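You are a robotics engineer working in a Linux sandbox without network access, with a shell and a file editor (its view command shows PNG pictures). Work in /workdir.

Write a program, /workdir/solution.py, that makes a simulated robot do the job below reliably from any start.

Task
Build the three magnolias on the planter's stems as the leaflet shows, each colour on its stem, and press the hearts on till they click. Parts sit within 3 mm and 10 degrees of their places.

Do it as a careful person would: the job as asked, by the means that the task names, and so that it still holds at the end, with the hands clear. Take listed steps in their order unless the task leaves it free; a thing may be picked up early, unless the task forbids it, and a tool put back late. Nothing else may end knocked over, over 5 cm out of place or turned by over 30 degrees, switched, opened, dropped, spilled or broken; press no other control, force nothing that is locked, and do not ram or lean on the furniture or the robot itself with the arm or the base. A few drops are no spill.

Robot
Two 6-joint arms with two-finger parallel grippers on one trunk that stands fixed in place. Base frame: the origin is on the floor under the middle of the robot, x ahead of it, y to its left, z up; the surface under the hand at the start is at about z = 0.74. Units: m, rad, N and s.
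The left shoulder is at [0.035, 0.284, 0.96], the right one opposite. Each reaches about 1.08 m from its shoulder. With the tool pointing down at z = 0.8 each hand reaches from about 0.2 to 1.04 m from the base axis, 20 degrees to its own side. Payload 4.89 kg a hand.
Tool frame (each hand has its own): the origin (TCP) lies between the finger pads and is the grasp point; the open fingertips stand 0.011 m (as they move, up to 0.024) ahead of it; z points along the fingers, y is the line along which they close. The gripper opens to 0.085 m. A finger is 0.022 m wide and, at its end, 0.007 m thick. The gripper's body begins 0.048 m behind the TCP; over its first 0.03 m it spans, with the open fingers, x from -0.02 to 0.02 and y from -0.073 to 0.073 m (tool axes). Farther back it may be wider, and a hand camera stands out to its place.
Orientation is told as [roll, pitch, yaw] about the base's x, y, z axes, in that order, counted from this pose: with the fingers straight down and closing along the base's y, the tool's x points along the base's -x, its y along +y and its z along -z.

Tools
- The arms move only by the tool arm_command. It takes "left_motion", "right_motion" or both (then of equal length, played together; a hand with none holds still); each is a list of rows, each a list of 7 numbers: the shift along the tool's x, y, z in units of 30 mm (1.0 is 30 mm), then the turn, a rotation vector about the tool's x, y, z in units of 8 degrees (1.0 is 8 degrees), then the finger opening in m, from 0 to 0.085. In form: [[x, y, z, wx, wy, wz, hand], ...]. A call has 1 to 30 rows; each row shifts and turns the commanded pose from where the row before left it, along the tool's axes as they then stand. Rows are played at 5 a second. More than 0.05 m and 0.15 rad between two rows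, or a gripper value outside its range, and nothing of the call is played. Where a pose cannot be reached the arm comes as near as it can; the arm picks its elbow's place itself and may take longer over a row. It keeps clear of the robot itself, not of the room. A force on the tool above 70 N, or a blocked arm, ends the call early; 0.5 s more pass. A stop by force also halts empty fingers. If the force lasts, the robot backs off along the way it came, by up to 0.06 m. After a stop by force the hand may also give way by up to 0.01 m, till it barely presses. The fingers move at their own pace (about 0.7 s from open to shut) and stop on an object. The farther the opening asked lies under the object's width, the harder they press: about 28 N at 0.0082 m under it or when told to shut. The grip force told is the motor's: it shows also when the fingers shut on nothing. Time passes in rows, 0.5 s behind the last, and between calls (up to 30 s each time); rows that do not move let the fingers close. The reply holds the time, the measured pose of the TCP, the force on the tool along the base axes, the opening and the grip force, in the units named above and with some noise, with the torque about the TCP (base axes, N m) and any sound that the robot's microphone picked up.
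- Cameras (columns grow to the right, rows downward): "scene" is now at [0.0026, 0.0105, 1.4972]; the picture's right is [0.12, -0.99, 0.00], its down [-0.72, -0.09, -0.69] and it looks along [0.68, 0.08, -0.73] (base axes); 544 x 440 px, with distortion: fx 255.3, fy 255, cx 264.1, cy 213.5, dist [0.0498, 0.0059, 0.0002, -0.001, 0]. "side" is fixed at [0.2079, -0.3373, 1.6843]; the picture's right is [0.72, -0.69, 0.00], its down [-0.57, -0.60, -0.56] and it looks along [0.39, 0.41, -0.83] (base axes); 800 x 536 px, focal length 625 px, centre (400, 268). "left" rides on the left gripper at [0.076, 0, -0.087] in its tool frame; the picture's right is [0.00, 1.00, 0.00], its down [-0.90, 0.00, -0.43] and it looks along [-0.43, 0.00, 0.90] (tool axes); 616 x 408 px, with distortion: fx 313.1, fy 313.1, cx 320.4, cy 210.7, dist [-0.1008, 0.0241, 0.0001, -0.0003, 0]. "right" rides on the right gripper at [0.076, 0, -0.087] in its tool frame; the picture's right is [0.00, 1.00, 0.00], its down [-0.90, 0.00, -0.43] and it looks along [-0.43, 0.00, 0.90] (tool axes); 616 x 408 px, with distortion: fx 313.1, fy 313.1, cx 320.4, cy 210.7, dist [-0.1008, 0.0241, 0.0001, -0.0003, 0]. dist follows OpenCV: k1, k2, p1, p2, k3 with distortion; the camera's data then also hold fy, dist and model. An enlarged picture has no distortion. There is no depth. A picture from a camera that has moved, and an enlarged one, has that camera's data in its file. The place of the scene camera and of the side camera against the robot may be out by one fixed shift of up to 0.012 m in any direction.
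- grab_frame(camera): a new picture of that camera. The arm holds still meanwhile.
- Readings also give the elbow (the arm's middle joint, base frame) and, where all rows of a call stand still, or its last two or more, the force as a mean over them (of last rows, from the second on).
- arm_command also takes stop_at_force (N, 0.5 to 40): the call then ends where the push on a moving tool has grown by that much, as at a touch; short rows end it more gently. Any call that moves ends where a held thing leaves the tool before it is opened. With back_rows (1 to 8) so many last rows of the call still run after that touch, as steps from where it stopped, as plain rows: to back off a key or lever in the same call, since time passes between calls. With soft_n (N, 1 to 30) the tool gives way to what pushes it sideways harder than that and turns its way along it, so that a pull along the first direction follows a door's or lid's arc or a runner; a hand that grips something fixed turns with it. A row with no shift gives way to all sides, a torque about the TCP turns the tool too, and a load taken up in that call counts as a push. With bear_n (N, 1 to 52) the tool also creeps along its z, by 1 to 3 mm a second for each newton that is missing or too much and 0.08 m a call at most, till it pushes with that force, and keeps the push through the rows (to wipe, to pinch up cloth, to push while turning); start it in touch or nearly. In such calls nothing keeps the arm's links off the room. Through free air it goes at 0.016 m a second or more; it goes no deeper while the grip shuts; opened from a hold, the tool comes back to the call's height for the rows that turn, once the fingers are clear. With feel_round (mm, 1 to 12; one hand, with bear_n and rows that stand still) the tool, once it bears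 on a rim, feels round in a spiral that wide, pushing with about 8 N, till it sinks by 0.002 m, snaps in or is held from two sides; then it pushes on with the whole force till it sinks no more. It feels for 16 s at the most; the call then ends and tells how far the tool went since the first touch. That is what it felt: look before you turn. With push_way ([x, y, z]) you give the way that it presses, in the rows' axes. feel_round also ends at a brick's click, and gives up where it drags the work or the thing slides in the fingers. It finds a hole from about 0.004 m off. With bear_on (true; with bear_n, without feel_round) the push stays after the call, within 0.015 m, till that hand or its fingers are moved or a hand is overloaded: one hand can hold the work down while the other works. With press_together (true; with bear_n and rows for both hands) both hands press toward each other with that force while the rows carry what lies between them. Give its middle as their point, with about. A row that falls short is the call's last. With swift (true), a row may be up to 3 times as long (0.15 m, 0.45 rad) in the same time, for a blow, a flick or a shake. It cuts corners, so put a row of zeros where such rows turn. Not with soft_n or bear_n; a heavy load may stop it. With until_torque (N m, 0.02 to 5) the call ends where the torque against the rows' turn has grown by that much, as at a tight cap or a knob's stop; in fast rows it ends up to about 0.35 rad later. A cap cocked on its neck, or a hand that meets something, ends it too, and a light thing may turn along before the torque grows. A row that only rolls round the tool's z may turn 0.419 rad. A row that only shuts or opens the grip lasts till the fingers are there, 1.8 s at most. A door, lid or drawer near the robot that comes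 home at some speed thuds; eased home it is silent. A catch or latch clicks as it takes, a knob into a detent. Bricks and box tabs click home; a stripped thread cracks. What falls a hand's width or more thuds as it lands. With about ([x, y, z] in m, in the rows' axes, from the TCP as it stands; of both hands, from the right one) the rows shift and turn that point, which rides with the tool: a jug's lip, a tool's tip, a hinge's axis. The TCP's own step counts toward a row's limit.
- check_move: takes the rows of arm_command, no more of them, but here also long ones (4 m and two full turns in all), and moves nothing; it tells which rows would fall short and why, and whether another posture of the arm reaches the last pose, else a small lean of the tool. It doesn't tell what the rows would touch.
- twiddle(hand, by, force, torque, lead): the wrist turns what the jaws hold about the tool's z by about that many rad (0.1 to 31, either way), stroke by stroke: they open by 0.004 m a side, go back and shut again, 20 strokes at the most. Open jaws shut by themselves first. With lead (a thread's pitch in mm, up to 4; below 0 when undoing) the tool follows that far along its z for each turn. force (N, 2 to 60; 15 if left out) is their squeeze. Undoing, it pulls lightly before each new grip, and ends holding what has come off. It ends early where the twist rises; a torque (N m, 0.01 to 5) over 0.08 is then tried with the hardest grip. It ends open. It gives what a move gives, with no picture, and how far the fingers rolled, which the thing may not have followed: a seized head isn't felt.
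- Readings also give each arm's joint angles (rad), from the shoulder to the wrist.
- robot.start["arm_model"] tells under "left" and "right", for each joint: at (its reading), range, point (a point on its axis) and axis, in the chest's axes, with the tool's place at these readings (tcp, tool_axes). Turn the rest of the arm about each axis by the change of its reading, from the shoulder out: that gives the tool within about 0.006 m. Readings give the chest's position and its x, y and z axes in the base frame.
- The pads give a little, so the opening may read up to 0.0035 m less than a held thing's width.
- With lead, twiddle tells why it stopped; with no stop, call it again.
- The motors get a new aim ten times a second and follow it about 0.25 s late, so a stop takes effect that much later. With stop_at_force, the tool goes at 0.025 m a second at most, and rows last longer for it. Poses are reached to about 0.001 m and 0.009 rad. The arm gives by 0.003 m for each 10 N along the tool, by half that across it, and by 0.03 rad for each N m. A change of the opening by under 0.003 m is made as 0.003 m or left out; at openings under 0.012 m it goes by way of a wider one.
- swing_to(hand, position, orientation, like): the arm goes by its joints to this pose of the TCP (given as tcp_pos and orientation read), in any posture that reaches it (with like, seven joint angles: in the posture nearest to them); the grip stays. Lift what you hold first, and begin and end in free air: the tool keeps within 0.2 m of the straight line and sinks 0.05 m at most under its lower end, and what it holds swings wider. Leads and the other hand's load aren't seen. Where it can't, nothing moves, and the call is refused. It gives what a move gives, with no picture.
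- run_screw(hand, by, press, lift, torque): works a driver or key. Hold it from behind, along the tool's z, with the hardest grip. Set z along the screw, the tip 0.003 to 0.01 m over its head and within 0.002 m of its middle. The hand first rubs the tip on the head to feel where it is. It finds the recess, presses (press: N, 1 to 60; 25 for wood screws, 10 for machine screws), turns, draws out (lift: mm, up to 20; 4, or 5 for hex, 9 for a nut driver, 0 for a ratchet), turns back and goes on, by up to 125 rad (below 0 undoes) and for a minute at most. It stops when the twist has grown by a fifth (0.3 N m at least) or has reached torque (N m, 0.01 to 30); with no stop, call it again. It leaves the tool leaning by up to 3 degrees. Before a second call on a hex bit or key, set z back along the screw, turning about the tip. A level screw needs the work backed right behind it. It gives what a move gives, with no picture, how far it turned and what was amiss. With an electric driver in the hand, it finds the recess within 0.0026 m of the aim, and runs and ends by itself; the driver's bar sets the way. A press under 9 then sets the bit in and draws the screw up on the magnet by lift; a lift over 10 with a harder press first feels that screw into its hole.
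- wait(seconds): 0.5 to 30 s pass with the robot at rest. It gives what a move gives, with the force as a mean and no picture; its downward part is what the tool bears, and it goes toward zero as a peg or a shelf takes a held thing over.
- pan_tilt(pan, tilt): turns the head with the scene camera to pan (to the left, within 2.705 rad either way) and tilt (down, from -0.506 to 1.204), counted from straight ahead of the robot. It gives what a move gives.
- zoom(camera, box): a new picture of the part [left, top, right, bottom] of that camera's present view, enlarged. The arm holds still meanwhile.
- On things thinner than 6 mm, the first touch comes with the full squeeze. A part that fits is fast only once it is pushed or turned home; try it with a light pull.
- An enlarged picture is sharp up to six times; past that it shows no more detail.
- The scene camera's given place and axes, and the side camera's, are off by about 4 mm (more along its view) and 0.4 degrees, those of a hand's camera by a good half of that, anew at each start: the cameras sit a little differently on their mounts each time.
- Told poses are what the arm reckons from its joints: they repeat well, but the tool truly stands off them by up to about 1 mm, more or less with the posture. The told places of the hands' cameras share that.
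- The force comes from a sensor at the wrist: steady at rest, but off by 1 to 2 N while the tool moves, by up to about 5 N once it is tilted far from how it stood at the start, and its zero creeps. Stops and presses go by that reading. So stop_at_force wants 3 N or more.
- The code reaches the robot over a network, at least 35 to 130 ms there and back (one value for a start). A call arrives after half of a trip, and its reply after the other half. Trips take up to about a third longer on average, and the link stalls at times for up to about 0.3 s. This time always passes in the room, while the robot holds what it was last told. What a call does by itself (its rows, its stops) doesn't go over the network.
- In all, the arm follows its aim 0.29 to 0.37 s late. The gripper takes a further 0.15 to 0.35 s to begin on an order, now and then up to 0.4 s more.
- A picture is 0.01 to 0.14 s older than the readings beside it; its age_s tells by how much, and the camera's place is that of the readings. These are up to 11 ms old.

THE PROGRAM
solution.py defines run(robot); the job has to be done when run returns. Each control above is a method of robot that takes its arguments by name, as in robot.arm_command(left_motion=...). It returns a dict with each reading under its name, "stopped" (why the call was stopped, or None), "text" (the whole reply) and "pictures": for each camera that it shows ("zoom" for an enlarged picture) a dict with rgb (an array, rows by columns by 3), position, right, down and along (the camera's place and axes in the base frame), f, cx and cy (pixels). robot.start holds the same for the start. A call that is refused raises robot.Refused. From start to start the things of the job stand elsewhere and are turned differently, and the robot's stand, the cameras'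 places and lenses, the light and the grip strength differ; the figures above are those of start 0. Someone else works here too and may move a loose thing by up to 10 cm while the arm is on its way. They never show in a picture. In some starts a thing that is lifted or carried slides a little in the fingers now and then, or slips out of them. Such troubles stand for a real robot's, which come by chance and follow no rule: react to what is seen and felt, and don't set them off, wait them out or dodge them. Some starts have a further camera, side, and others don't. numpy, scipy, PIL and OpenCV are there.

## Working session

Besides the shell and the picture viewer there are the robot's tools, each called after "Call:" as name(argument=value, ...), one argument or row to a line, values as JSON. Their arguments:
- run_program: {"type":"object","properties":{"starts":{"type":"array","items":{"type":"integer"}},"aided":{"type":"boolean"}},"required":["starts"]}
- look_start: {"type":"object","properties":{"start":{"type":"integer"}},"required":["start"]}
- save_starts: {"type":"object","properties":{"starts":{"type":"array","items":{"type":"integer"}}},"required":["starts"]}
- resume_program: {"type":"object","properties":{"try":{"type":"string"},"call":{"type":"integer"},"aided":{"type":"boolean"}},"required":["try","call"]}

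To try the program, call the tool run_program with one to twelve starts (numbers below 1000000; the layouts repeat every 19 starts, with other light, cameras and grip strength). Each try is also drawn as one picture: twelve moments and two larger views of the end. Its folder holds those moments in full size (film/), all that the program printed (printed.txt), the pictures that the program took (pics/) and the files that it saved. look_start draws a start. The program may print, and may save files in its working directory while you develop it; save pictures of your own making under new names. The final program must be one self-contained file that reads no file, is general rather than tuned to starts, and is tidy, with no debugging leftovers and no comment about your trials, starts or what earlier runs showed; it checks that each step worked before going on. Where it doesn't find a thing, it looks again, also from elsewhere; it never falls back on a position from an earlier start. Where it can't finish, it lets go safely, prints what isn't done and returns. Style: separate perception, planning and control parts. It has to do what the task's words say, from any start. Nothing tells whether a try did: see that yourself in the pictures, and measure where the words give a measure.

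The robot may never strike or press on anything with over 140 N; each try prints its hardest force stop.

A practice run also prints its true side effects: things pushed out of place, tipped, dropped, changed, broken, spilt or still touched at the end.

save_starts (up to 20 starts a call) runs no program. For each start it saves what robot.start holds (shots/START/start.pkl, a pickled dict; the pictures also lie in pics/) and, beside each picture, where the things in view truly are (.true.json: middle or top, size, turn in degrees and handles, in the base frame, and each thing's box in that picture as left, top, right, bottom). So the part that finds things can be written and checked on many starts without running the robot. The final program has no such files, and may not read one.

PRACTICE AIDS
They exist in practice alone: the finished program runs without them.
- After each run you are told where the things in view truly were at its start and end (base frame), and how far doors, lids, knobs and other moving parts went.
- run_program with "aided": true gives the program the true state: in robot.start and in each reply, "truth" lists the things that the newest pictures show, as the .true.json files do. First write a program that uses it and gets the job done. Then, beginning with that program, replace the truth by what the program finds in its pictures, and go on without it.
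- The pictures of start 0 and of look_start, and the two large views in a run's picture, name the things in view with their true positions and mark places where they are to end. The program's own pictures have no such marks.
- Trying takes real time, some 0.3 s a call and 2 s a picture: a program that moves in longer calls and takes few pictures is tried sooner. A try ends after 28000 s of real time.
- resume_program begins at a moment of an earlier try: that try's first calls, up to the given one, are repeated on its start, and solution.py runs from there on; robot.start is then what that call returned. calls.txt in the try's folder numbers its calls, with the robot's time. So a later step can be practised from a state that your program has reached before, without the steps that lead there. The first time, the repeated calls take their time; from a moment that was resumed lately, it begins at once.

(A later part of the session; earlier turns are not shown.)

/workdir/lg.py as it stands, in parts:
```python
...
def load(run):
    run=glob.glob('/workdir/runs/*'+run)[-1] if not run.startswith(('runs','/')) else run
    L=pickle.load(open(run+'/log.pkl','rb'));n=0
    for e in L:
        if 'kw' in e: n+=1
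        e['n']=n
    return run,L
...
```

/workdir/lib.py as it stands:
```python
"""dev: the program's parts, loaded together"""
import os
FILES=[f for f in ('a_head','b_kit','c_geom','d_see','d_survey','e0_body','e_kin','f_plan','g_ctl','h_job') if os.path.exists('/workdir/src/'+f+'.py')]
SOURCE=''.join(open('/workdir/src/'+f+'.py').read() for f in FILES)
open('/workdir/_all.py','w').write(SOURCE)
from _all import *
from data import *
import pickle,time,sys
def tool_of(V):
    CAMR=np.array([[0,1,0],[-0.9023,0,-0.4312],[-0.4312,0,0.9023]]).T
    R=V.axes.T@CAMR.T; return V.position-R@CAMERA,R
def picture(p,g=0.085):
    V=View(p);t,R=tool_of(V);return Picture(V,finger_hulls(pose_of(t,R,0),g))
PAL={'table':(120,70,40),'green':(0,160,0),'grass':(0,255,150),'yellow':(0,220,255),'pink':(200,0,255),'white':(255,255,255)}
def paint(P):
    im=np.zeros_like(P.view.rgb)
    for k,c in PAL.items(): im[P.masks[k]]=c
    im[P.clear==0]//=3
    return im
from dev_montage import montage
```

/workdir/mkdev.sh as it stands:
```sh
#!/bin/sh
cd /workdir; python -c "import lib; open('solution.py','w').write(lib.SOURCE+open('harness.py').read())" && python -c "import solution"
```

```bash
cd /workdir && cat src/e0_body* src/e_kin* && ./mkdev.sh && echo built && cat judge.py tr.py | head -80
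```

```text
# ======================================================================================
# Planning
# ======================================================================================

FINGERTIP, FINGER_WIDTH, WIDE_OPEN = 24.3 * MM, 22 * MM, 0.085
CAMERA = np.array([0.076, 0.0, -0.087])
LEAST_ROOM, TRAVEL_ROOM, AMPLE_ROOM = 2 * MM, 20 * MM, 25 * MM
PICK_LIFT, STEM_LIFT = 45 * MM, 20 * MM
DETOUR_COST = 4.0
ALL_BUILT = {(kind, stem) for kind in STEPS for stem in STEMS}


def finger_spheres(opening):
    """Rows (x, y, z, radius), in the tool's frame, of spheres along the finger on the +y side."""
    half, pivot = opening / 2, np.array([0.0306, -0.0836])
    swing = np.arccos((half - 0.0049) / 0.0571)
    joint = pivot + 0.0571 * heading(swing)[:2]
    knuckle = pivot + 0.0318 * heading(swing - 56.2 * DEG)[:2]
    end = joint[1] + 0.0515
    chain = [(half + 0.0035, end - 0.005, 0.006), (half + 0.004, end - 0.018, 0.007), (half + 0.007, end - 0.032, 0.008),
             (half + 0.014, end - 0.044, 0.009)]
    chain += [(*(joint + share * (knuckle - joint)), 0.009) for share in np.linspace(0, 1, 4)]
    chain += [(joint[0] - 0.022, joint[1] - 0.008, 0.013)]
    return np.array([(x, y, z, radius) for y, z, radius in chain for x in (-0.0065, 0.0065)])


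def hand_spheres(opening):
    """Centres, in the tool's frame, and radii of spheres that cover the hand and its camera."""
    finger = finger_spheres(opening)
    body = [(0, -0.017, -0.085, 0.031), (0, 0.017, -0.085, 0.031), (0, 0, -0.115, 0.042), (0, 0, -0.15, 0.042),
            (0, 0, -0.19, 0.046), (0.079, 0, -0.095, 0.024), (0.05, 0, -0.112, 0.018), (-0.043, 0, -0.102, 0.025)]
    spheres = np.r_[finger, finger * (1, -1, 1, 1), body]
    return spheres[:, :3], spheres[:, 3]


def finger_hulls(pose, opening):
    """For each finger, points whose hull holds it."""
    spheres = finger_spheres(opening)
    corners = (spheres[:, None, :3] + spheres[:, None, 3:] * grid(*[(-0.9, 0.9)] * 3)).reshape(-1, 3)
    return [corners * (1, side, 1) @ tool_axes(pose).T + pose[:3] for side in (-1, 1)]
class Reach:
    """One arm's inverse kinematics, in the elbow-up posture that it starts in."""

    ELBOW_RESERVE = 5 * MM
    WRIST_RANGE = 166 * DEG

    def __init__(self, model, chest):
        points, side = np.array(model["point"]) + chest, np.array(model["axis"][1])
        planar = points - np.outer(points @ side, side)
        tcp, fingers = np.array(model["tcp"]) + chest, np.array(model["tool_axes"][2])
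        self.shoulder = np.r_[points[0, :2], points[1, 2]]
        self.upper_arm = np.linalg.norm(planar[3] - planar[1])
        self.forearm = np.linalg.norm(planar[4] - planar[3])
        self.offset = (points[5] - points[0]) @ side
        self.wrist_link = abs((points[6] - points[5]) @ model["axis"][5])
        self.tool_length = (tcp - points[5]) @ fingers

    def bearing(self, points):
        """Heading of the arm's plane when the wrist is over these points."""
        level = np.asarray(points)[..., :2] - self.shoulder[:2]
        radius = np.maximum(np.linalg.norm(level, axis=-1), 2 * abs(self.offset))
        return np.arctan2(level[..., 1], level[..., 0]) - np.arcsin(self.offset / radius)

    def solve(self, poses, axes):
        """For many poses: the reach to spare (below zero: out of reach), and the joints' places."""
        fingers = axes[:, :, 2]
        wrist = poses[:, :3] - self.tool_length * fingers
        bearing = self.bearing(wrist)
        side = np.stack([-np.sin(bearing), np.cos(bearing), 0 * bearing], 1)
        link = unit(np.cross(fingers, side))
        knuckle = wrist - self.wrist_link * link
        forearm_end = knuckle - self.offset * side
        span = np.linalg.norm(forearm_end - self.shoulder, axis=1)
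        along = (forearm_end - self.shoulder) / span[:, None]
        ahead = (span ** 2 + self.upper_arm ** 2 - self.forearm ** 2) / (2 * span)
        rise = np.sqrt(np.maximum(self.upper_arm ** 2 - ahead ** 2, 0))
        elbow = self.shoulder + ahead[:, None] * along + rise[:, None] * np.cross(along, side)
        roll = np.arctan2(-np.sum(axes[:, :, 1] * link, 1), -np.sum(axes[:, :, 0] * link, 1))
        roll = poses[:, 5] - bearing + wrap(roll - poses[:, 5] + bearing)
        usable = (abs(roll) < self.WRIST_RANGE) & (abs(np.sum(fingers * side, 1)) < 0.85) & (span > 0.28)
        spare = np.where(usable, self.upper_arm + self.forearm - self.ELBOW_RESERVE - span, -1.0)
        return spare, (wrist, knuckle, forearm_end, elbow)
built
"""dev: end state of aided runs against the task's tolerances"""
from lib import *
from lg import load
import glob
COL=['green','pink','pink','green','white','white','green','yellow','yellow',None,None,None]
def judge(T,COLS=None):
    p=T[0];site=Site(*p['centre'][:2],np.radians(p['yaw']));worst=[0,0];bad=[]
    for kind in STEPS:
        for stem in STEMS:
            seat=site.point((stem.along,0,stem.collar+kind.seat-TABLE))+UP*kind.height/2
            t=min((t for t in T[1:13] if t['name'].endswith(kind.name)),key=lambda t:np.linalg.norm(hub_of(t)-seat))
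            d=np.linalg.norm(hub_of(t)-seat)*1e3
            y=abs(np.degrees(wrap(np.radians(t['yaw']-p['yaw']-kind.turns[stem.index]),2*np.pi/kind.petals))) if kind.petals else 0
            worst=np.maximum(worst,[d,y])
            if d>2.8 or y>5 or t.get('tilt',0)>4: bad.append('%s/%s d%.0f y%.0f t%s'%(kind.name[:5],stem.colour,d,y,t.get('tilt')))
    return 'worst %.1f mm %.0f deg %s'%(*worst,bad)
if __name__=='__main__':
  for run in sorted(sum((glob.glob('/workdir/runs/'+a) for a in sys.argv[1:]),[])):
    run,L=load(run)
    T=[e['reply']['truth'] for e in L if 'truth' in e.get('reply',{})][-1]
    print(run[-11:],judge(T))
"""dev: truth changes over a run: tr.py RUN [name]"""
import sys,numpy as np
from lg import load
run,L=load(sys.argv[1]);prev=None
for e in L:
    if e.get('name')=='recover': print(e['n'],'RECOVER',e['data']['text'][:70])
    if e.get('name')=='carry_out' and (len(sys.argv)<3 or sys.argv[2] in e['data']['kind']): print(e['n'],'move',e['data']['arm'],e['data']['kind'],e['data']['stem'],np.round(e['data']['to'],3),'pitch %.0f'%np.degrees(np.hypot(*e['data']['pick'][3:5])))
    T=e.get('reply',{}).get('truth')
    if not T: continue
    T=T[:13]
    if prev:
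        for i,(a,b) in enumerate(zip(prev,T)):
            if (np.linalg.norm(np.subtract(a['centre'],b['centre']))>0.0018 or abs(a['yaw']-b['yaw'])>2 or a['tilt']!=b['tilt']) and (len(sys.argv)<3 or sys.argv[2] in b['name']):
                print(e['n'],'  ',i,b['name'],a['centre'],a['yaw'],a['tilt'],'->',b['centre'],b['yaw'],b['tilt'])
    prev=T
```

Call:
run_program(
  starts=[44,45,46,47,48,49,50,57],
  aided=true,
)

```text
start 44: the program ran to its end; ended at 755 s after 433 calls; force stops 0; side effects: none; picture: runs/013_start44/film.png
truly, at the start (base frame, m): mirrored planter middle [0.738, 0.059, 0.847], turned -90.0 degrees; leaf trio middle [0.533, 0.453, 0.746], turned -101.0 degrees; large petal ring middle [0.534, -0.391, 0.751], turned 86.0 degrees; small petal ring middle [0.553, 0.067, 0.754], turned -177.0 degrees; leaf trio middle [0.715, -0.185, 0.746], turned -44.0 degrees; large petal ring middle [0.609, 0.285, 0.751], turned -28.0 degrees; small petal ring middle [0.559, -0.2, 0.754], turned -146.0 degrees; leaf trio middle [0.769, 0.285, 0.746], turned 0.0 degrees; large petal ring middle [0.837, 0.446, 0.751], turned -140.0 degrees; small petal ring middle [0.507, -0.039, 0.754], turned -81.0 degrees; flower heart middle [0.64, 0.161, 0.748], turned -17.0 degrees; flower heart middle [0.539, 0.179, 0.748], turned -27.0 degrees; flower heart middle [0.828, 0.07, 0.748], turned 89.0 degrees
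truly, at the end (base frame, m): mirrored planter middle [0.738, 0.059, 0.847], turned -90.0 degrees; leaf trio middle [0.726, -0.066, 0.876], turned -180.0 degrees; large petal ring middle [0.737, 0.185, 0.863], turned 149.0 degrees; small petal ring middle [0.735, 0.186, 0.878], turned 158.0 degrees; leaf trio middle [0.75, 0.059, 0.916], turned 1.0 degrees; large petal ring middle [0.738, 0.059, 0.933], turned -20.0 degrees; small petal ring middle [0.736, 0.057, 0.948], turned -123.0 degrees; leaf trio middle [0.743, 0.195, 0.846], turned 61.0 degrees; large petal ring middle [0.739, -0.066, 0.893], turned 170.0 degrees; small petal ring middle [0.737, -0.067, 0.908], turned -113.0 degrees; flower heart middle [0.738, 0.059, 0.957], turned 134.0 degrees; flower heart middle [0.738, 0.184, 0.887], turned 135.0 degrees; flower heart middle [0.738, -0.066, 0.917], turned 105.0 degrees; drip dish middle [0.55, 0.75, 0.746], turned -90.0 degrees; push-on candle cup middle [0.64, 0.725, 0.757], turned -90.0 degrees
Trying again: the pin of the pink flower's stem was not made out.
All three magnolias are built.

start 45: the program ran to its end; ended at 631 s after 360 calls; force stops 0; side effects: none; picture: runs/013_start45/film.png
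truly, at the start (base frame, m): mirrored planter middle [0.584, 0.076, 0.847], turned -6.0 degrees; leaf trio middle [0.529, 0.51, 0.746], turned -80.0 degrees; large petal ring middle [0.497, -0.327, 0.751], turned -2.0 degrees; small petal ring middle [0.565, 0.215, 0.754], turned 31.0 degrees; leaf trio middle [0.698, -0.187, 0.746], turned -63.0 degrees; large petal ring middle [0.54, 0.347, 0.751], turned -16.0 degrees; small petal ring middle [0.809, -0.309, 0.754], turned -88.0 degrees; leaf trio middle [0.756, 0.303, 0.746], turned -5.0 degrees; large petal ring middle [0.675, 0.493, 0.751], turned -23.0 degrees; small petal ring middle [0.524, -0.148, 0.754], turned 104.0 degrees; flower heart middle [0.431, -0.054, 0.748], turned -150.0 degrees; flower heart middle [0.622, -0.013, 0.748], turned -45.0 degrees; flower heart middle [0.482, -0.219, 0.748], turned 175.0 degrees; magnolia leaflet middle [0.93, 0.137, 0.873], turned -92.0 degrees
truly, at the end (base frame, m): mirrored planter middle [0.584, 0.077, 0.847], turned -6.0 degrees; leaf trio middle [0.707, 0.051, 0.876], turned -96.0 degrees; large petal ring middle [0.46, 0.091, 0.863], turned 54.0 degrees; small petal ring middle [0.462, 0.091, 0.878], turned 24.0 degrees; leaf trio middle [0.458, 0.079, 0.846], turned -96.0 degrees; large petal ring middle [0.584, 0.077, 0.933], turned -55.0 degrees; small petal ring middle [0.586, 0.075, 0.948], turned -39.0 degrees; leaf trio middle [0.594, 0.069, 0.916], turned -36.0 degrees; large petal ring middle [0.708, 0.063, 0.893], turned -46.0 degrees; small petal ring middle [0.707, 0.065, 0.908], turned 113.0 degrees; flower heart middle [0.46, 0.09, 0.887], turned -96.0 degrees; flower heart middle [0.584, 0.077, 0.957], turned -158.0 degrees; flower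 heart middle [0.708, 0.063, 0.917], turned -107.0 degrees; push-on candle cup middle [0.59, 0.775, 0.757], turned -90.0 degrees; drip dish middle [0.5, 0.8, 0.746], turned -90.0 degrees; taper candle middle [0.715, 0.748, 0.798], turned -90.0 degrees
Trying again: the pin of the yellow flower's stem was not made out.
All three magnolias are built.

start 46: the program ran to its end; ended at 610 s after 356 calls; force stops 0; side effects: none; picture: runs/013_start46/film.png
truly, at the start (base frame, m): mirrored planter middle [0.761, 0.041, 0.847], turned -90.0 degrees; leaf trio middle [0.614, 0.419, 0.746], turned -81.0 degrees; large petal ring middle [0.644, -0.379, 0.751], turned 6.0 degrees; small petal ring middle [0.605, -0.024, 0.754], turned -30.0 degrees; leaf trio middle [0.658, -0.234, 0.746], turned -63.0 degrees; large petal ring middle [0.627, 0.212, 0.751], turned -163.0 degrees; small petal ring middle [0.842, -0.396, 0.754], turned -175.0 degrees; leaf trio middle [0.786, 0.316, 0.746], turned -6.0 degrees; large petal ring middle [0.807, 0.489, 0.751], turned 131.0 degrees; small petal ring middle [0.498, -0.034, 0.754], turned -97.0 degrees; flower heart middle [0.498, 0.105, 0.748], turned -172.0 degrees; flower heart middle [0.585, 0.333, 0.748], turned 53.0 degrees; flower heart middle [0.841, -0.016, 0.748], turned -60.0 degrees
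truly, at the end (base frame, m): mirrored planter middle [0.761, 0.041, 0.847], turned -90.0 degrees; leaf trio middle [0.749, -0.084, 0.876], turned 180.0 degrees; large petal ring middle [0.761, 0.165, 0.863], turned 90.0 degrees; small petal ring middle [0.762, 0.164, 0.878], turned -61.0 degrees; leaf trio middle [0.772, 0.041, 0.916], turned 2.0 degrees; large petal ring middle [0.761, 0.041, 0.933], turned 158.0 degrees; small petal ring middle [0.759, 0.039, 0.948], turned -123.0 degrees; leaf trio middle [0.767, 0.156, 0.846], turned -59.0 degrees; large petal ring middle [0.76, -0.085, 0.893], turned 49.0 degrees; small petal ring middle [0.759, -0.086, 0.908], turned -114.0 degrees; flower heart middle [0.761, 0.041, 0.957], turned -89.0 degrees; flower heart middle [0.761, 0.166, 0.887], turned 176.0 degrees; flower heart middle [0.761, -0.084, 0.917], turned -167.0 degrees; drip dish middle [0.55, 0.75, 0.746], turned -90.0 degrees; push-on candle cup middle [0.64, 0.725, 0.757], turned -90.0 degrees
All three magnolias are built.

start 47: the program ran to its end; ended at 686 s after 391 calls; force stops 0; side effects: none; picture: runs/013_start47/film.png
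truly, at the start (base frame, m): mirrored planter middle [0.797, 0.204, 0.847], turned -90.0 degrees; leaf trio middle [0.632, 0.453, 0.746], turned -123.0 degrees; large petal ring middle [0.659, -0.169, 0.751], turned 175.0 degrees; small petal ring middle [0.558, 0.107, 0.754], turned 176.0 degrees; leaf trio middle [0.89, -0.09, 0.746], turned -67.0 degrees; large petal ring middle [0.634, 0.293, 0.751], turned 142.0 degrees; small petal ring middle [0.81, -0.248, 0.754], turned 153.0 degrees; leaf trio middle [0.829, 0.465, 0.746], turned -12.0 degrees; large petal ring middle [0.846, 0.691, 0.751], turned -144.0 degrees; small petal ring middle [0.687, -0.023, 0.754], turned -132.0 degrees; flower heart middle [0.889, 0.139, 0.748], turned 78.0 degrees; flower heart middle [0.867, 0.22, 0.748], turned 123.0 degrees; flower heart middle [0.553, 0.021, 0.748], turned -120.0 degrees; magnolia leaflet middle [1.034, 0.304, 0.873], turned -94.0 degrees
truly, at the end (base frame, m): mirrored planter middle [0.797, 0.204, 0.847], turned -90.0 degrees; leaf trio middle [0.791, 0.194, 0.916], turned -120.0 degrees; large petal ring middle [0.797, 0.329, 0.863], turned -90.0 degrees; small petal ring middle [0.796, 0.328, 0.878], turned -129.0 degrees; leaf trio middle [0.802, 0.069, 0.876], turned -59.0 degrees; large petal ring middle [0.797, 0.205, 0.933], turned 160.0 degrees; small petal ring middle [0.795, 0.205, 0.948], turned 165.0 degrees; leaf trio middle [0.803, 0.319, 0.846], turned -60.0 degrees; large petal ring middle [0.796, 0.079, 0.893], turned 169.0 degrees; small petal ring middle [0.795, 0.078, 0.908], turned -114.0 degrees; flower heart middle [0.796, 0.079, 0.917], turned -74.0 degrees; flower heart middle [0.798, 0.329, 0.887], turned -14.0 degrees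; flower heart middle [0.797, 0.204, 0.957], turned 117.0 degrees
All three magnolias are built.

start 48: the program ran to its end; ended at 703 s after 400 calls; force stops 0; side effects: none; picture: runs/013_start48/film.png
truly, at the start (base frame, m): mirrored planter middle [0.86, 0.21, 0.847], turned -90.0 degrees; leaf trio middle [0.741, 0.643, 0.746], turned -80.0 degrees; large petal ring middle [0.682, -0.257, 0.751], turned 52.0 degrees; small petal ring middle [0.738, 0.245, 0.754], turned -41.0 degrees; leaf trio middle [0.829, -0.08, 0.746], turned -72.0 degrees; large petal ring middle [0.696, 0.448, 0.751], turned 11.0 degrees; small petal ring middle [0.915, -0.202, 0.754], turned -6.0 degrees; leaf trio middle [0.851, 0.453, 0.746], turned -18.0 degrees; large petal ring middle [0.92, 0.607, 0.751], turned 161.0 degrees; small petal ring middle [0.68, -0.055, 0.754], turned -58.0 degrees; flower heart middle [0.611, 0.309, 0.748], turned 46.0 degrees; flower heart middle [0.714, 0.154, 0.748], turned -22.0 degrees; flower heart middle [0.618, 0.233, 0.748], turned 89.0 degrees
truly, at the end (base frame, m): mirrored planter middle [0.86, 0.21, 0.847], turned -90.0 degrees; leaf trio middle [0.848, 0.085, 0.876], turned 180.0 degrees; large petal ring middle [0.86, 0.335, 0.863], turned 30.0 degrees; small petal ring middle [0.859, 0.333, 0.878], turned -132.0 degrees; leaf trio middle [0.872, 0.21, 0.916], turned 0.0 degrees; large petal ring middle [0.86, 0.21, 0.933], turned -83.0 degrees; small petal ring middle [0.862, 0.21, 0.948], turned 21.0 degrees; leaf trio middle [0.867, 0.324, 0.846], turned -60.0 degrees; large petal ring middle [0.86, 0.085, 0.893], turned 114.0 degrees; small petal ring middle [0.861, 0.084, 0.908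], turned -42.0 degrees; flower heart middle [0.86, 0.335, 0.887], turned -150.0 degrees; flower heart middle [0.617, 0.209, 0.748], turned 28.0 degrees; flower heart middle [0.86, 0.21, 0.957], turned -18.0 degrees
Trying again: the left arm was stopped: stopped in row 5 (left hand): the held thing left the tool; the commanded pose is now the measured one.
Trying again: the left arm was stopped: stopped in row 10 (left hand): the held thing left the tool; the commanded pose is now the measured one.
Trying again: something is in the way of the heart.
Giving up: there is nowhere to put the heart.
Not done: heart of the yellow flower.

start 49: the program ran to its end; ended at 652 s after 375 calls; force stops 0; side effects: none; picture: runs/013_start49/film.png
truly, at the start (base frame, m): mirrored planter middle [0.658, 0.111, 0.847], turned -81.0 degrees; leaf trio middle [0.592, 0.533, 0.746], turned -57.0 degrees; large petal ring middle [0.53, -0.345, 0.751], turned -153.0 degrees; small petal ring middle [0.506, 0.27, 0.754], turned 89.0 degrees; leaf trio middle [0.719, -0.167, 0.746], turned -51.0 degrees; large petal ring middle [0.518, 0.108, 0.751], turned -1.0 degrees; small petal ring middle [0.73, -0.362, 0.754], turned -133.0 degrees; leaf trio middle [0.704, 0.366, 0.746], turned 1.0 degrees; large petal ring middle [0.785, 0.514, 0.751], turned -30.0 degrees; small petal ring middle [0.516, -0.108, 0.754], turned 108.0 degrees; flower heart middle [0.766, 0.039, 0.748], turned -81.0 degrees; flower heart middle [0.48, -0.199, 0.748], turned -91.0 degrees; flower heart middle [0.438, 0.014, 0.748], turned -34.0 degrees; magnolia leaflet middle [0.933, 0.094, 0.873], turned -98.0 degrees
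truly, at the end (base frame, m): mirrored planter middle [0.658, 0.111, 0.847], turned -81.0 degrees; leaf trio middle [0.666, -0.015, 0.876], turned -170.0 degrees; large petal ring middle [0.638, 0.235, 0.863], turned -81.0 degrees; small petal ring middle [0.64, 0.235, 0.878], turned 22.0 degrees; leaf trio middle [0.67, 0.113, 0.916], turned 13.0 degrees; large petal ring middle [0.658, 0.111, 0.933], turned -11.0 degrees; small petal ring middle [0.657, 0.109, 0.948], turned -114.0 degrees; leaf trio middle [0.646, 0.225, 0.846], turned -50.0 degrees; large petal ring middle [0.678, -0.013, 0.893], turned -61.0 degrees; small petal ring middle [0.677, -0.01, 0.908], turned 112.0 degrees; flower heart middle [0.658, 0.111, 0.957], turned -124.0 degrees; flower heart middle [0.678, -0.013, 0.917], turned 7.0 degrees; flower heart middle [0.638, 0.234, 0.887], turned 127.0 degrees; push-on candle cup middle [0.59, 0.775, 0.757], turned -90.0 degrees; drip dish middle [0.5, 0.8, 0.746], turned -90.0 degrees; taper candle middle [0.715, 0.748, 0.798], turned -90.0 degrees
All three magnolias are built.

start 50: the program ran to its end; ended at 684 s after 386 calls; force stops 0; side effects: none; picture: runs/013_start50/film.png
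truly, at the start (base frame, m): mirrored planter middle [0.767, 0.219, 0.847], turned -91.0 degrees; leaf trio middle [0.563, 0.48, 0.746], turned -80.0 degrees; large petal ring middle [0.573, -0.246, 0.751], turned 45.0 degrees; small petal ring middle [0.653, 0.076, 0.754], turned -106.0 degrees; leaf trio middle [0.76, -0.104, 0.746], turned -26.0 degrees; large petal ring middle [0.558, 0.229, 0.751], turned 83.0 degrees; small petal ring middle [0.838, -0.241, 0.754], turned -145.0 degrees; leaf trio middle [0.889, 0.442, 0.746], turned 11.0 degrees; large petal ring middle [0.791, 0.645, 0.751], turned -73.0 degrees; small petal ring middle [0.535, -0.047, 0.754], turned 176.0 degrees; flower heart middle [0.488, 0.11, 0.748], turned 74.0 degrees; flower heart middle [0.841, 0.316, 0.748], turned -140.0 degrees; flower heart middle [0.597, -0.12, 0.748], turned -143.0 degrees
truly, at the end (base frame, m): mirrored planter middle [0.767, 0.219, 0.847], turned -91.0 degrees; leaf trio middle [0.753, 0.095, 0.876], turned 178.0 degrees; large petal ring middle [0.769, 0.344, 0.863], turned 151.0 degrees; small petal ring middle [0.771, 0.341, 0.878], turned -62.0 degrees; leaf trio middle [0.779, 0.219, 0.916], turned -1.0 degrees; large petal ring middle [0.767, 0.219, 0.933], turned 99.0 degrees; small petal ring middle [0.766, 0.218, 0.948], turned -125.0 degrees; leaf trio middle [0.776, 0.355, 0.846], turned 58.0 degrees; large petal ring middle [0.764, 0.094, 0.893], turned -132.0 degrees; small petal ring middle [0.763, 0.094, 0.908], turned 175.0 degrees; flower heart middle [0.769, 0.344, 0.887], turned -86.0 degrees; flower heart middle [0.765, 0.094, 0.917], turned -15.0 degrees; flower heart middle [0.767, 0.219, 0.957], turned 27.0 degrees
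All three magnolias are built.

start 57: the program ran to its end; ended at 623 s after 354 calls; force stops 0; side effects: none; picture: runs/013_start57/film.png
truly, at the start (base frame, m): mirrored planter middle [0.707, 0.149, 0.847], turned -76.0 degrees; leaf trio middle [0.571, 0.527, 0.746], turned -90.0 degrees; large petal ring middle [0.596, -0.305, 0.751], turned 93.0 degrees; small petal ring middle [0.54, 0.257, 0.754], turned 19.0 degrees; leaf trio middle [0.739, -0.131, 0.746], turned -50.0 degrees; large petal ring middle [0.618, 0.39, 0.751], turned -166.0 degrees; small petal ring middle [0.717, -0.291, 0.754], turned 77.0 degrees; leaf trio middle [0.796, 0.399, 0.746], turned -14.0 degrees; large petal ring middle [0.715, 0.569, 0.751], turned -157.0 degrees; small petal ring middle [0.539, -0.158, 0.754], turned -81.0 degrees; flower heart middle [0.494, 0.436, 0.748], turned -94.0 degrees; flower heart middle [0.502, 0.051, 0.748], turned 172.0 degrees; flower heart middle [0.51, 0.012, 0.748], turned -153.0 degrees; magnolia leaflet middle [0.98, 0.214, 0.873], turned -89.0 degrees
truly, at the end (base frame, m): mirrored planter middle [0.707, 0.149, 0.847], turned -76.0 degrees; leaf trio middle [0.726, 0.025, 0.876], turned -166.0 degrees; large petal ring middle [0.677, 0.271, 0.863], turned 104.0 degrees; small petal ring middle [0.679, 0.272, 0.878], turned 27.0 degrees; leaf trio middle [0.719, 0.153, 0.916], turned 16.0 degrees; large petal ring middle [0.707, 0.149, 0.933], turned -126.0 degrees; small petal ring middle [0.706, 0.151, 0.948], turned 107.0 degrees; leaf trio middle [0.685, 0.262, 0.846], turned -46.0 degrees; large petal ring middle [0.738, 0.028, 0.893], turned 123.0 degrees; small petal ring middle [0.737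, 0.026, 0.908], turned -99.0 degrees; flower heart middle [0.677, 0.27, 0.887], turned 102.0 degrees; flower heart middle [0.707, 0.149, 0.957], turned 88.0 degrees; flower heart middle [0.738, 0.028, 0.917], turned 105.0 degrees
All three magnolias are built.
```

```bash
cd /workdir && python judge.py '013*'; python tr.py 013_start48 heart; cat lg.py; cat pm.py
```

```text
013_start44 worst 2.3 mm 2 deg []
013_start45 worst 2.2 mm 1 deg []
013_start46 worst 1.5 mm 2 deg []
013_start47 worst 2.3 mm 2 deg []
013_start48 worst 131.2 mm 4 deg ['heart/yellow d131 y0 t0']
013_start49 worst 1.9 mm 4 deg []
013_start50 worst 2.2 mm 2 deg []
013_start57 worst 1.8 mm 2 deg []
132 RECOVER the left arm was stopped: stopped in row 5 (left hand): the held thing
271 move left heart None [0.644 0.109 0.748] pitch 0
277    11 flower heart [0.714, 0.154, 0.748] -22.0 90 -> [0.714, 0.154, 0.748] 60.0 90
278    11 flower heart [0.714, 0.154, 0.748] 60.0 90 -> [0.713, 0.154, 0.793] 61.0 90
279    11 flower heart [0.713, 0.154, 0.793] 61.0 90 -> [0.65, 0.101, 0.793] 19.0 90
280    11 flower heart [0.65, 0.101, 0.793] 19.0 90 -> [0.65, 0.101, 0.748] 19.0 90
282    11 flower heart [0.65, 0.101, 0.748] 19.0 90 -> [0.652, 0.102, 0.748] 34.0 90
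283 move left heart None [0.62 0.02 0.74] pitch 52
289    10 flower heart [0.611, 0.309, 0.748] 46.0 90 -> [0.612, 0.309, 0.748] -43.0 90
290    10 flower heart [0.612, 0.309, 0.748] -43.0 90 -> [0.612, 0.309, 0.793] -48.0 90
291    10 flower heart [0.612, 0.309, 0.793] -48.0 90 -> [0.621, 0.021, 0.795] 166.0 1
292    10 flower heart [0.621, 0.021, 0.795] 166.0 1 -> [0.621, 0.021, 0.751] 166.0 1
294    10 flower heart [0.621, 0.021, 0.751] 166.0 1 -> [0.621, 0.021, 0.751] 166.0 0
295 move left heart 0 [0.862 0.333 0.876] pitch 0
306    10 flower heart [0.621, 0.02, 0.751] 165.0 0 -> [0.62, 0.02, 0.796] 165.0 0
307    10 flower heart [0.62, 0.02, 0.796] 165.0 0 -> [0.86, 0.334, 0.915] -150.0 0
308    10 flower heart [0.86, 0.334, 0.915] -150.0 0 -> [0.86, 0.334, 0.9] -150.0 0
311    10 flower heart [0.861, 0.334, 0.9] -150.0 0 -> [0.86, 0.335, 0.887] -151.0 0
316 move left heart None [0.64 0.11 0.74] pitch 52
323    11 flower heart [0.652, 0.102, 0.748] 34.0 90 -> [0.652, 0.103, 0.793] 34.0 90
324    11 flower heart [0.652, 0.103, 0.793] 34.0 90 -> [0.689, 0.13, 0.748] 128.0 122
324 RECOVER the left arm was stopped: stopped in row 10 (left hand): the held thin
340 move left heart None [0.62 0.07 0.74] pitch 38
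346    12 flower heart [0.618, 0.233, 0.748] 89.0 90 -> [0.619, 0.233, 0.748] -2.0 90
347    12 flower heart [0.619, 0.233, 0.748] -2.0 90 -> [0.619, 0.233, 0.794] -2.0 90
348    12 flower heart [0.619, 0.233, 0.794] -2.0 90 -> [0.621, 0.072, 0.796] -48.0 1
349    12 flower heart [0.621, 0.072, 0.796] -48.0 1 -> [0.621, 0.072, 0.752] -48.0 1
351    12 flower heart [0.621, 0.072, 0.752] -48.0 1 -> [0.621, 0.072, 0.751] -46.0 0
352 move left heart 1 [0.859 0.207 0.946] pitch 0
363    12 flower heart [0.621, 0.071, 0.751] -45.0 0 -> [0.621, 0.072, 0.796] -45.0 0
364    12 flower heart [0.621, 0.072, 0.796] -45.0 0 -> [0.86, 0.209, 0.985] -20.0 0
365    12 flower heart [0.86, 0.209, 0.985] -20.0 0 -> [0.86, 0.209, 0.969] -20.0 0
369    12 flower heart [0.859, 0.209, 0.969] -20.0 0 -> [0.86, 0.21, 0.957] -20.0 0
374 move left heart None [0.656 0.091 0.748] pitch 38
380    11 flower heart [0.689, 0.13, 0.748] 128.0 122 -> [0.691, 0.13, 0.749] 130.0 111
381    11 flower heart [0.691, 0.13, 0.749] 130.0 111 -> [0.691, 0.13, 0.794] 133.0 111
382    11 flower heart [0.691, 0.13, 0.794] 133.0 111 -> [0.649, 0.104, 0.787] 98.0 157
383    11 flower heart [0.649, 0.104, 0.787] 98.0 157 -> [0.649, 0.103, 0.751] 98.0 157
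383 RECOVER something is in the way of the heart
384    11 flower heart [0.649, 0.103, 0.751] 98.0 157 -> [0.649, 0.103, 0.772] 98.0 157
385    11 flower heart [0.649, 0.103, 0.772] 98.0 157 -> [0.649, 0.103, 0.786] 98.0 157
386    11 flower heart [0.649, 0.103, 0.786] 98.0 157 -> [0.649, 0.103, 0.751] 97.0 157
387    11 flower heart [0.649, 0.103, 0.751] 97.0 157 -> [0.649, 0.103, 0.771] 97.0 157
388    11 flower heart [0.649, 0.103, 0.771] 97.0 157 -> [0.682, -0.047, 0.786] 36.0 154
389    11 flower heart [0.682, -0.047, 0.786] 36.0 154 -> [0.683, -0.047, 0.751] 36.0 154
390    11 flower heart [0.683, -0.047, 0.751] 36.0 154 -> [0.682, -0.047, 0.771] 36.0 154
391    11 flower heart [0.682, -0.047, 0.771] 36.0 154 -> [0.612, -0.177, 0.785] 36.0 154
392    11 flower heart [0.612, -0.177, 0.785] 36.0 154 -> [0.613, -0.176, 0.751] 36.0 154
393    11 flower heart [0.613, -0.176, 0.751] 36.0 154 -> [0.613, -0.177, 0.771] 36.0 154
394    11 flower heart [0.613, -0.177, 0.771] 36.0 154 -> [0.609, 0.223, 0.787] 97.0 154
395    11 flower heart [0.609, 0.223, 0.787] 97.0 154 -> [0.61, 0.223, 0.751] 97.0 154
398    11 flower heart [0.61, 0.223, 0.751] 97.0 154 -> [0.617, 0.209, 0.748] 28.0 90
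"""dev: print a run's log.  lg.py run [first last] [-v]"""
import pickle,sys,numpy as np,glob
np.set_printoptions(precision=4,suppress=True,linewidth=200)
def load(run):
    run=glob.glob('/workdir/runs/*'+run)[-1] if not run.startswith(('runs','/')) else run
    L=pickle.load(open(run+'/log.pkl','rb'));n=0
    for e in L:
        if 'kw' in e: n+=1
        e['n']=n
    return run,L
def fmt(v):
    if isinstance(v,np.ndarray): return str(np.round(v,4)) if v.ndim==1 else 'z'+str(np.round(v[:,2],2))+'x%.0f'%np.degrees(np.arctan2(v[1,0],v[0,0]))
    if isinstance(v,(float,np.floating)): return '%.4g'%v
    if isinstance(v,list): return 'list%d'%len(v)
    if isinstance(v,tuple): return str(np.round(v,4))
    return str(v)
def line(e):
    if e['kind']=='spy': return '     *'+e['name']+' '+' '.join(k+'='+fmt(v) for k,v in e['data'].items())
    if e['kind']=='note': return '     !'+e['text']
    if 'kw' not in e: return ''
    r=e['reply'];s='%d t=%.0f %s'%(e['n'],r.get('clock',0),'.'.join(e['stack'][-3:]))
    if e['kind']=='arm_command':
        a='left' if 'left_motion' in e['kw'] else 'right'
        s+=' %s%d %s F%s g%.4f'%(a[0],len(e['kw'][a+'_motion']),r[a+'_tcp_pos'],r[a+'_ft_force'],r[a+'_finger_gap'])
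        if r['stopped']: s+=' STOP:'+str(r['stopped'])[:70]
    s+=' '.join(' <'+l+'>' for l in r['text'].split('\n') if l.startswith('heard'))
    return s
if __name__=='__main__':
    run,L=load(sys.argv[1]);a,b=(int(sys.argv[2]),int(sys.argv[3])) if len(sys.argv)>3 else (0,10**9)
    for e in L:
        if a<=e['n']<=b and ('-s' not in sys.argv or e['kind']=='spy'): print(line(e))
def attach(run,L):
    """give each picture-taking call its file"""
    fs=sorted(f for f in glob.glob(run+'/pics/*.png') if '/000_' not in f)
    es=[e for e in L if e['kind'] in('zoom','grab_frame')]
    fs.sort(key=lambda f:int(f.split('/')[-1].split('_')[0]))
    assert len(fs)==len(es),(len(fs),len(es))
    for e,f in zip(es,fs): e['file']=f
    return {e['n']:e for e in es}
"""dev: montage of pictures by call number: pm.py RUN cols scale n n n (suffix p = painted masks)"""
from lib import *
from lg import load,attach
ims=[]
run=None
for a in sys.argv[3:]:
    if 'start' in a: run,L=load(a);P=attach(run,L);continue
    p=loadpic(P[int(a.rstrip('p'))]['file'])
    if a.endswith('p'):
        pic=picture(p) if 'zoom' not in p['path'] else Picture(View(p),[])
        im=paint(pic); im[pic.masks['dome']]=(0,120,0); im[pic.masks['cup']]=(0,140,255)
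    else: im=p['rgb'][...,::-1]
    ims.append(cv2.putText(cv2.resize(np.ascontiguousarray(im),(616,408)),a,(5,20),0,0.7,(0,0,255),2))
montage(ims,int(sys.argv[1]),'v/a.png',float(sys.argv[2]))
```

```bash
cd /workdir && python lg.py 013_start48 316 400 | cut -c1-230
```

```text
316 t=0 settle.inspect.shot
     *carry_out arm=left stem=None to=[0.64 0.11 0.74] pick=[ 0.6579  0.0882  0.7647  0.7535  0.5059 -0.9796] put=[ 0.6251  0.1173  0.7652 -0.292  -0.5955 -0.456 ] kind=heart colour=heart foot=[0.6439 0.1091 0.7481] axes=z[ 0.56 -
317 t=548 move_alone.travel.play l16 [0.6497, 0.0995, 0.819] F[-1.0, 0.6, -0.5] g0.0853
318 t=0 g.look_at.shot
319 t=0 g.look_at.close_up
     *look_at ok=True kind=heart colour=heart foot=[0.6457 0.1097 0.7481] axes=z[ 0.56 -0.83 -0.  ]x160 match=0.8922
320 t=552 move_alone.travel.play l8 [0.6601, 0.0887, 0.8111] F[-1.3, -2.0, -0.7] g0.0239
321 t=555 grasp.lower.play l12 [0.6601, 0.0889, 0.7657] F[-1.6, -2.9, -1.3] g0.0239
322 t=556 grasp.set_fingers.play l2 [0.6601, 0.0889, 0.7657] F[-1.8, -3.0, -0.9] g0.0156
323 t=558 grasp.rise.play l4 [0.66, 0.0894, 0.811] F[-1.9, -2.6, -0.6] g0.0156
     *grasp foot=[ 0.0017 -0.      0.0308] axes=z[-0.62  0.   -0.79]x180
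324 t=560 move_alone.travel.play l17 [0.6378, 0.1067, 0.8116] F[0.0, 0.2, -1.0] g0.0000 STOP:stopped in row 10 (left hand): the held thing left the tool; the comma
     *recover text=the left arm was stopped: stopped in row 10 (left hand): the held thing left the tool; the commanded pose is now the measured one
325 t=562 unload.set_fingers.play l2 [0.6378, 0.1067, 0.8117] F[0.0, 0.2, -0.9] g0.0239
326 t=563 unload.rise.play l2 [0.6376, 0.1065, 0.8312] F[-0.8, 0.4, -1.3] g0.0239
327 t=567 move_alone.travel.play l14 [0.4501, 0.57, 1.1001] F[-1.1, -0.3, -0.2] g0.0239
328 t=570 move_alone.travel.play r10 [0.5208, -0.18, 1.0993] F[0.2, 0.0, 0.0] g0.0848
329 t=0 look_round.survey.shot
330 t=572 move_alone.travel.play r7 [0.7906, -0.1807, 1.0988] F[-0.2, 0.3, 0.0] g0.0848
331 t=0 look_round.survey.shot
332 t=575 move_alone.travel.play r13 [0.4503, -0.5701, 1.0996] F[0.8, 0.4, -0.6] g0.0848
333 t=577 move_alone.travel.play l3 [0.5207, 0.5204, 1.0996] F[-1.7, 0.5, 0.0] g0.0853
334 t=0 look_round.survey.shot
335 t=579 move_alone.travel.play l7 [0.7902, 0.5204, 1.0995] F[-1.0, 0.4, -0.8] g0.0853
336 t=0 look_round.survey.shot
337 t=582 move_alone.travel.play l9 [0.7905, 0.1805, 1.1001] F[-0.9, 1.4, -0.4] g0.0853
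338 t=0 look_round.survey.shot
339 t=584 move_alone.travel.play l8 [0.52, 0.1805, 1.0995] F[-0.9, 0.6, -0.1] g0.0853
340 t=0 look_round.survey.shot
     *take_stock planter=[ 0.8594  0.2075 -1.5818] leaflet=[ 0.9681  0.2218 -1.6297] parts=list2
     *carry_out arm=left stem=None to=[0.62 0.07 0.74] pick=[ 0.6156  0.2415  0.767  -0.6617 -0.0448 -1.5032] put=[ 0.6305  0.0543  0.7615  0.7535  0.5059 -0.9796] kind=heart colour=heart foot=[0.617  0.22   0.7481] axes=z[-0.07  
341 t=591 move_alone.travel.play l13 [0.6167, 0.2316, 0.8179] F[-1.0, 0.7, -0.5] g0.0853
342 t=0 g.look_at.shot
343 t=0 g.look_at.close_up
     *look_at ok=True kind=heart colour=heart foot=[0.6175 0.2211 0.7481] axes=z[0.07 1.   0.  ]x86 match=0.9161
344 t=595 move_alone.travel.play l8 [0.6195, 0.243, 0.812] F[-2.1, 2.9, -0.3] g0.0244
345 t=598 grasp.lower.play l12 [0.6199, 0.2431, 0.7666] F[-2.3, 1.7, 0.1] g0.0244
346 t=599 grasp.set_fingers.play l2 [0.6199, 0.2431, 0.7666] F[-2.1, 2.0, 0.2] g0.0156
347 t=601 grasp.rise.play l4 [0.619, 0.2431, 0.8119] F[-2.3, 2.9, 0.1] g0.0156
     *grasp foot=[-0.0061  0.      0.0282] axes=z[ 0.79 -0.   -0.61]x-0
348 t=605 move_alone.travel.play l18 [0.6307, 0.0551, 0.8075] F[-2.0, -1.9, -1.3] g0.0156
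349 t=609 lower_part.lower.play l16 [0.631, 0.0553, 0.7634] F[-1.9, -2.4, 0.1] g0.0156 STOP:stopped in row 15 (left hand): the force on the tool changed by as muc
350 t=610 let_go.rise.play l1 [0.631, 0.0553, 0.7634] F[-1.8, -3.0, -0.3] g0.0156
351 t=611 let_go.set_fingers.play l2 [0.631, 0.0553, 0.7634] F[-1.8, -2.6, -0.2] g0.0244
352 t=613 let_go.rise.play l4 [0.6308, 0.0557, 0.8089] F[-2.0, -2.9, -1.0] g0.0244
     *carry_out arm=left stem=1 to=[0.8594 0.2075 0.946 ] pick=[ 0.62    0.07    0.7693  0.      0.     -0.3679] put=[ 0.8594  0.2075  0.9753  0.     -0.      0.0771] kind=heart colour=heart foot=[0.62 0.07 0.74] axes=z[ 0. -0.  1
353 t=618 move_alone.travel.play l20 [0.8571, 0.2332, 1.0243] F[-1.5, -0.4, -0.1] g0.0853
354 t=0 carry_out.measure_pin.close_up
355 t=619 move_alone.travel.play l3 [0.8617, 0.1824, 1.0237] F[-0.5, -0.3, 0.0] g0.0853
356 t=0 carry_out.measure_pin.close_up
     *locate_hub place=[0.8596 0.2076 0.946 ] edges=1.629 guess=[0.8594 0.2075 0.946 ]
     *locate_hub place=[0.8598 0.2078 0.946 ] edges=1.793 guess=[0.8594 0.2075 0.946 ]
     *meeting_point tip=[0.8596 0.2077 0.9543] miss=8.83e-05
357 t=622 move_alone.travel.play l11 [0.6204, 0.07, 0.8205] F[-1.4, -0.3, -0.3] g0.0853
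358 t=0 g.look_at.shot
359 t=0 g.look_at.close_up
     *look_at ok=True kind=heart colour=heart foot=[0.6214 0.0704 0.74  ] axes=z[ 0. -0.  1.]x124 match=0.9161
360 t=624 move_alone.travel.play l2 [0.6221, 0.07, 0.8139] F[-1.2, 0.4, -0.5] g0.0239
361 t=627 grasp.lower.play l12 [0.6219, 0.0699, 0.7691] F[-0.8, -0.4, 0.0] g0.0239
362 t=628 grasp.set_fingers.play l2 [0.6219, 0.0699, 0.7691] F[-0.9, -0.2, 0.1] g0.0161
363 t=630 grasp.rise.play l4 [0.6216, 0.0703, 0.8139] F[-1.1, 0.6, -0.8] g0.0161
     *grasp foot=[0.0008 0.     0.0291] axes=z[-0. -0. -1.]x35
364 t=633 move_alone.travel.play l13 [0.8605, 0.2079, 1.0029] F[-1.9, 0.4, 0.4] g0.0161
365 t=635 lower_part.lower.play l5 [0.8607, 0.2082, 0.9874] F[-0.8, 0.0, 0.4] g0.0161
366 t=636 mount.trim.play l1 [0.8607, 0.2082, 0.9874] F[-0.9, 0.0, -0.2] g0.0161
367 t=637 mount.trim.play l1 [0.8601, 0.2071, 0.987] F[-0.7, 0.4, 0.2] g0.0161
368 t=638 mount.trim.play l1 [0.8601, 0.2083, 0.9874] F[-1.1, 0.0, 0.2] g0.0161
369 t=642 lower_part.lower.play l17 [0.8609, 0.2088, 0.9753] F[2.1, 3.5, 11.2] g0.0161 <heard: snap>
370 t=643 let_go.rise.play l1 [0.8609, 0.2088, 0.9753] F[1.6, 3.2, 11.0] g0.0161
371 t=645 let_go.set_fingers.play l2 [0.861, 0.2088, 0.9753] F[-0.9, -0.3, 0.3] g0.0244
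372 t=646 let_go.rise.play l3 [0.8602, 0.2077, 1.0083] F[-0.7, 0.3, -0.6] g0.0244
373 t=648 move_alone.travel.play l2 [0.8603, 0.2077, 1.025] F[-1.4, -0.3, -0.3] g0.0853
374 t=0 settle.inspect.shot
     *carry_out arm=left stem=None to=[0.6557 0.0906 0.7481] pick=[ 0.6696  0.1282  0.767   0.0129 -0.6631  0.0195] put=[ 0.6583  0.0863  0.7606  0.777   0.469  -1.0277] kind=heart colour=heart foot=[0.6822 0.1284 0.762 ] axes=z[ 
375 t=652 move_alone.travel.play l10 [0.6828, 0.1284, 0.8215] F[-0.6, 0.2, 0.3] g0.0853
376 t=0 g.look_at.shot
377 t=0 g.look_at.close_up
     *look_at ok=True kind=heart colour=heart foot=[0.6836 0.1286 0.762 ] axes=z[ 0.  0. -1.]x180 match=0.8862
378 t=654 move_alone.travel.play l7 [0.6716, 0.1285, 0.8129] F[0.7, 0.5, -1.8] g0.0239
379 t=658 grasp.lower.play l12 [0.6716, 0.1283, 0.7674] F[0.8, 0.9, -2.2] g0.0239
380 t=659 grasp.set_fingers.play l2 [0.6716, 0.1283, 0.7673] F[0.6, 1.0, -2.2] g0.0148
381 t=660 grasp.rise.play l4 [0.6714, 0.1283, 0.8127] F[1.1, 0.7, -2.0] g0.0148
     *grasp foot=[-0.0062 -0.      0.0116] axes=z[0.61 0.   0.79]x1
382 t=665 move_alone.travel.play l20 [0.6581, 0.0866, 0.8061] F[-1.6, -2.8, -0.9] g0.0148
383 t=668 lower_part.lower.play l16 [0.6589, 0.0859, 0.7704] F[-1.9, -2.7, 1.0] g0.0148 STOP:stopped in row 10 (left hand): the force on the tool changed by as muc
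     *recover text=something is in the way of the heart
384 t=669 unload.rise.play l2 [0.6589, 0.0859, 0.7908] F[-1.5, -2.2, -1.0] g0.0148
385 t=670 move_alone.travel.play l2 [0.6586, 0.0859, 0.8052] F[-1.7, -2.8, -1.7] g0.0148
386 t=673 lower_part.lower.play l16 [0.6582, 0.086, 0.7703] F[-0.7, -2.2, 0.6] g0.0148 STOP:stopped in row 10 (left hand): the force on the tool changed by as muc
387 t=674 unload.rise.play l2 [0.6585, 0.086, 0.7905] F[-1.0, -2.6, -1.6] g0.0148
388 t=678 move_alone.travel.play l16 [0.6724, -0.0652, 0.8057] F[1.0, -2.3, -2.5] g0.0148
389 t=681 lower_part.lower.play l16 [0.6725, -0.0652, 0.7705] F[0.9, -2.0, -1.2] g0.0148 STOP:stopped in row 10 (left hand): the force on the tool changed by as muc
390 t=682 unload.rise.play l2 [0.6726, -0.0652, 0.7906] F[1.3, -1.6, -3.2] g0.0148
391 t=684 move_alone.travel.play l5 [0.6021, -0.1949, 0.805] F[0.8, -2.1, -2.5] g0.0148
392 t=686 lower_part.lower.play l15 [0.6027, -0.1942, 0.7704] F[0.8, -2.4, -0.7] g0.0148 STOP:stopped in row 9 (left hand): the force on the tool changed by as much
393 t=687 unload.rise.play l2 [0.6025, -0.1942, 0.7903] F[0.1, -2.3, -2.2] g0.0148
394 t=691 move_alone.travel.play l16 [0.619, 0.2061, 0.806] F[-1.7, -2.5, -0.9] g0.0148
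395 t=694 lower_part.lower.play l16 [0.6195, 0.2062, 0.7705] F[-0.9, -3.3, 0.2] g0.0148 STOP:stopped in row 10 (left hand): the force on the tool changed by as muc
396 t=695 finish.lower.play l10 [0.6195, 0.2061, 0.7705] F[-1.2, -3.0, 0.4] g0.0148 STOP:stopped in row 4 (left hand): the force on the tool changed by as much
397 t=696 let_go.rise.play l1 [0.6195, 0.2061, 0.7705] F[-1.1, -2.9, -0.6] g0.0148
398 t=698 let_go.set_fingers.play l2 [0.6196, 0.2061, 0.7705] F[-0.8, -3.3, -1.1] g0.0239
399 t=699 let_go.rise.play l4 [0.6194, 0.2059, 0.8154] F[-1.5, -2.7, -1.1] g0.0239
400 t=703 move_alone.travel.play l16 [0.4508, 0.5699, 1.0995] F[-1.2, 0.2, -0.1] g0.0239
```

```bash
cd /workdir && python pm.py 2 1.0 013_start48 376 377 338 340 && python - <<'E'
from lg import *
run,L=load('013_start48')
for e in L:
    if e['n'] in (324,329,376,382) and 'reply' in e and 'truth' in e['reply']:
        print(e['n'],[t for t in e['reply']['truth'] if 'heart' in t['name']][1])
E
```

```text
324 {'name': 'flower heart', 'centre': [0.689, 0.13, 0.748], 'size': [0.016, 0.016, 0.022], 'yaw': 128.0, 'tilt': 122, 'foot_top_z': [0.734, 0.763]}
329 {'name': 'flower heart', 'centre': [0.689, 0.13, 0.748], 'size': [0.016, 0.016, 0.022], 'yaw': 128.0, 'tilt': 122, 'foot_top_z': [0.734, 0.763]}
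376 {'name': 'flower heart', 'centre': [0.689, 0.13, 0.748], 'size': [0.016, 0.016, 0.022], 'yaw': 128.0, 'tilt': 122, 'foot_top_z': [0.734, 0.763]}
382 {'name': 'flower heart', 'centre': [0.649, 0.104, 0.787], 'size': [0.016, 0.016, 0.022], 'yaw': 98.0, 'tilt': 157, 'foot_top_z': [0.773, 0.801]}
```

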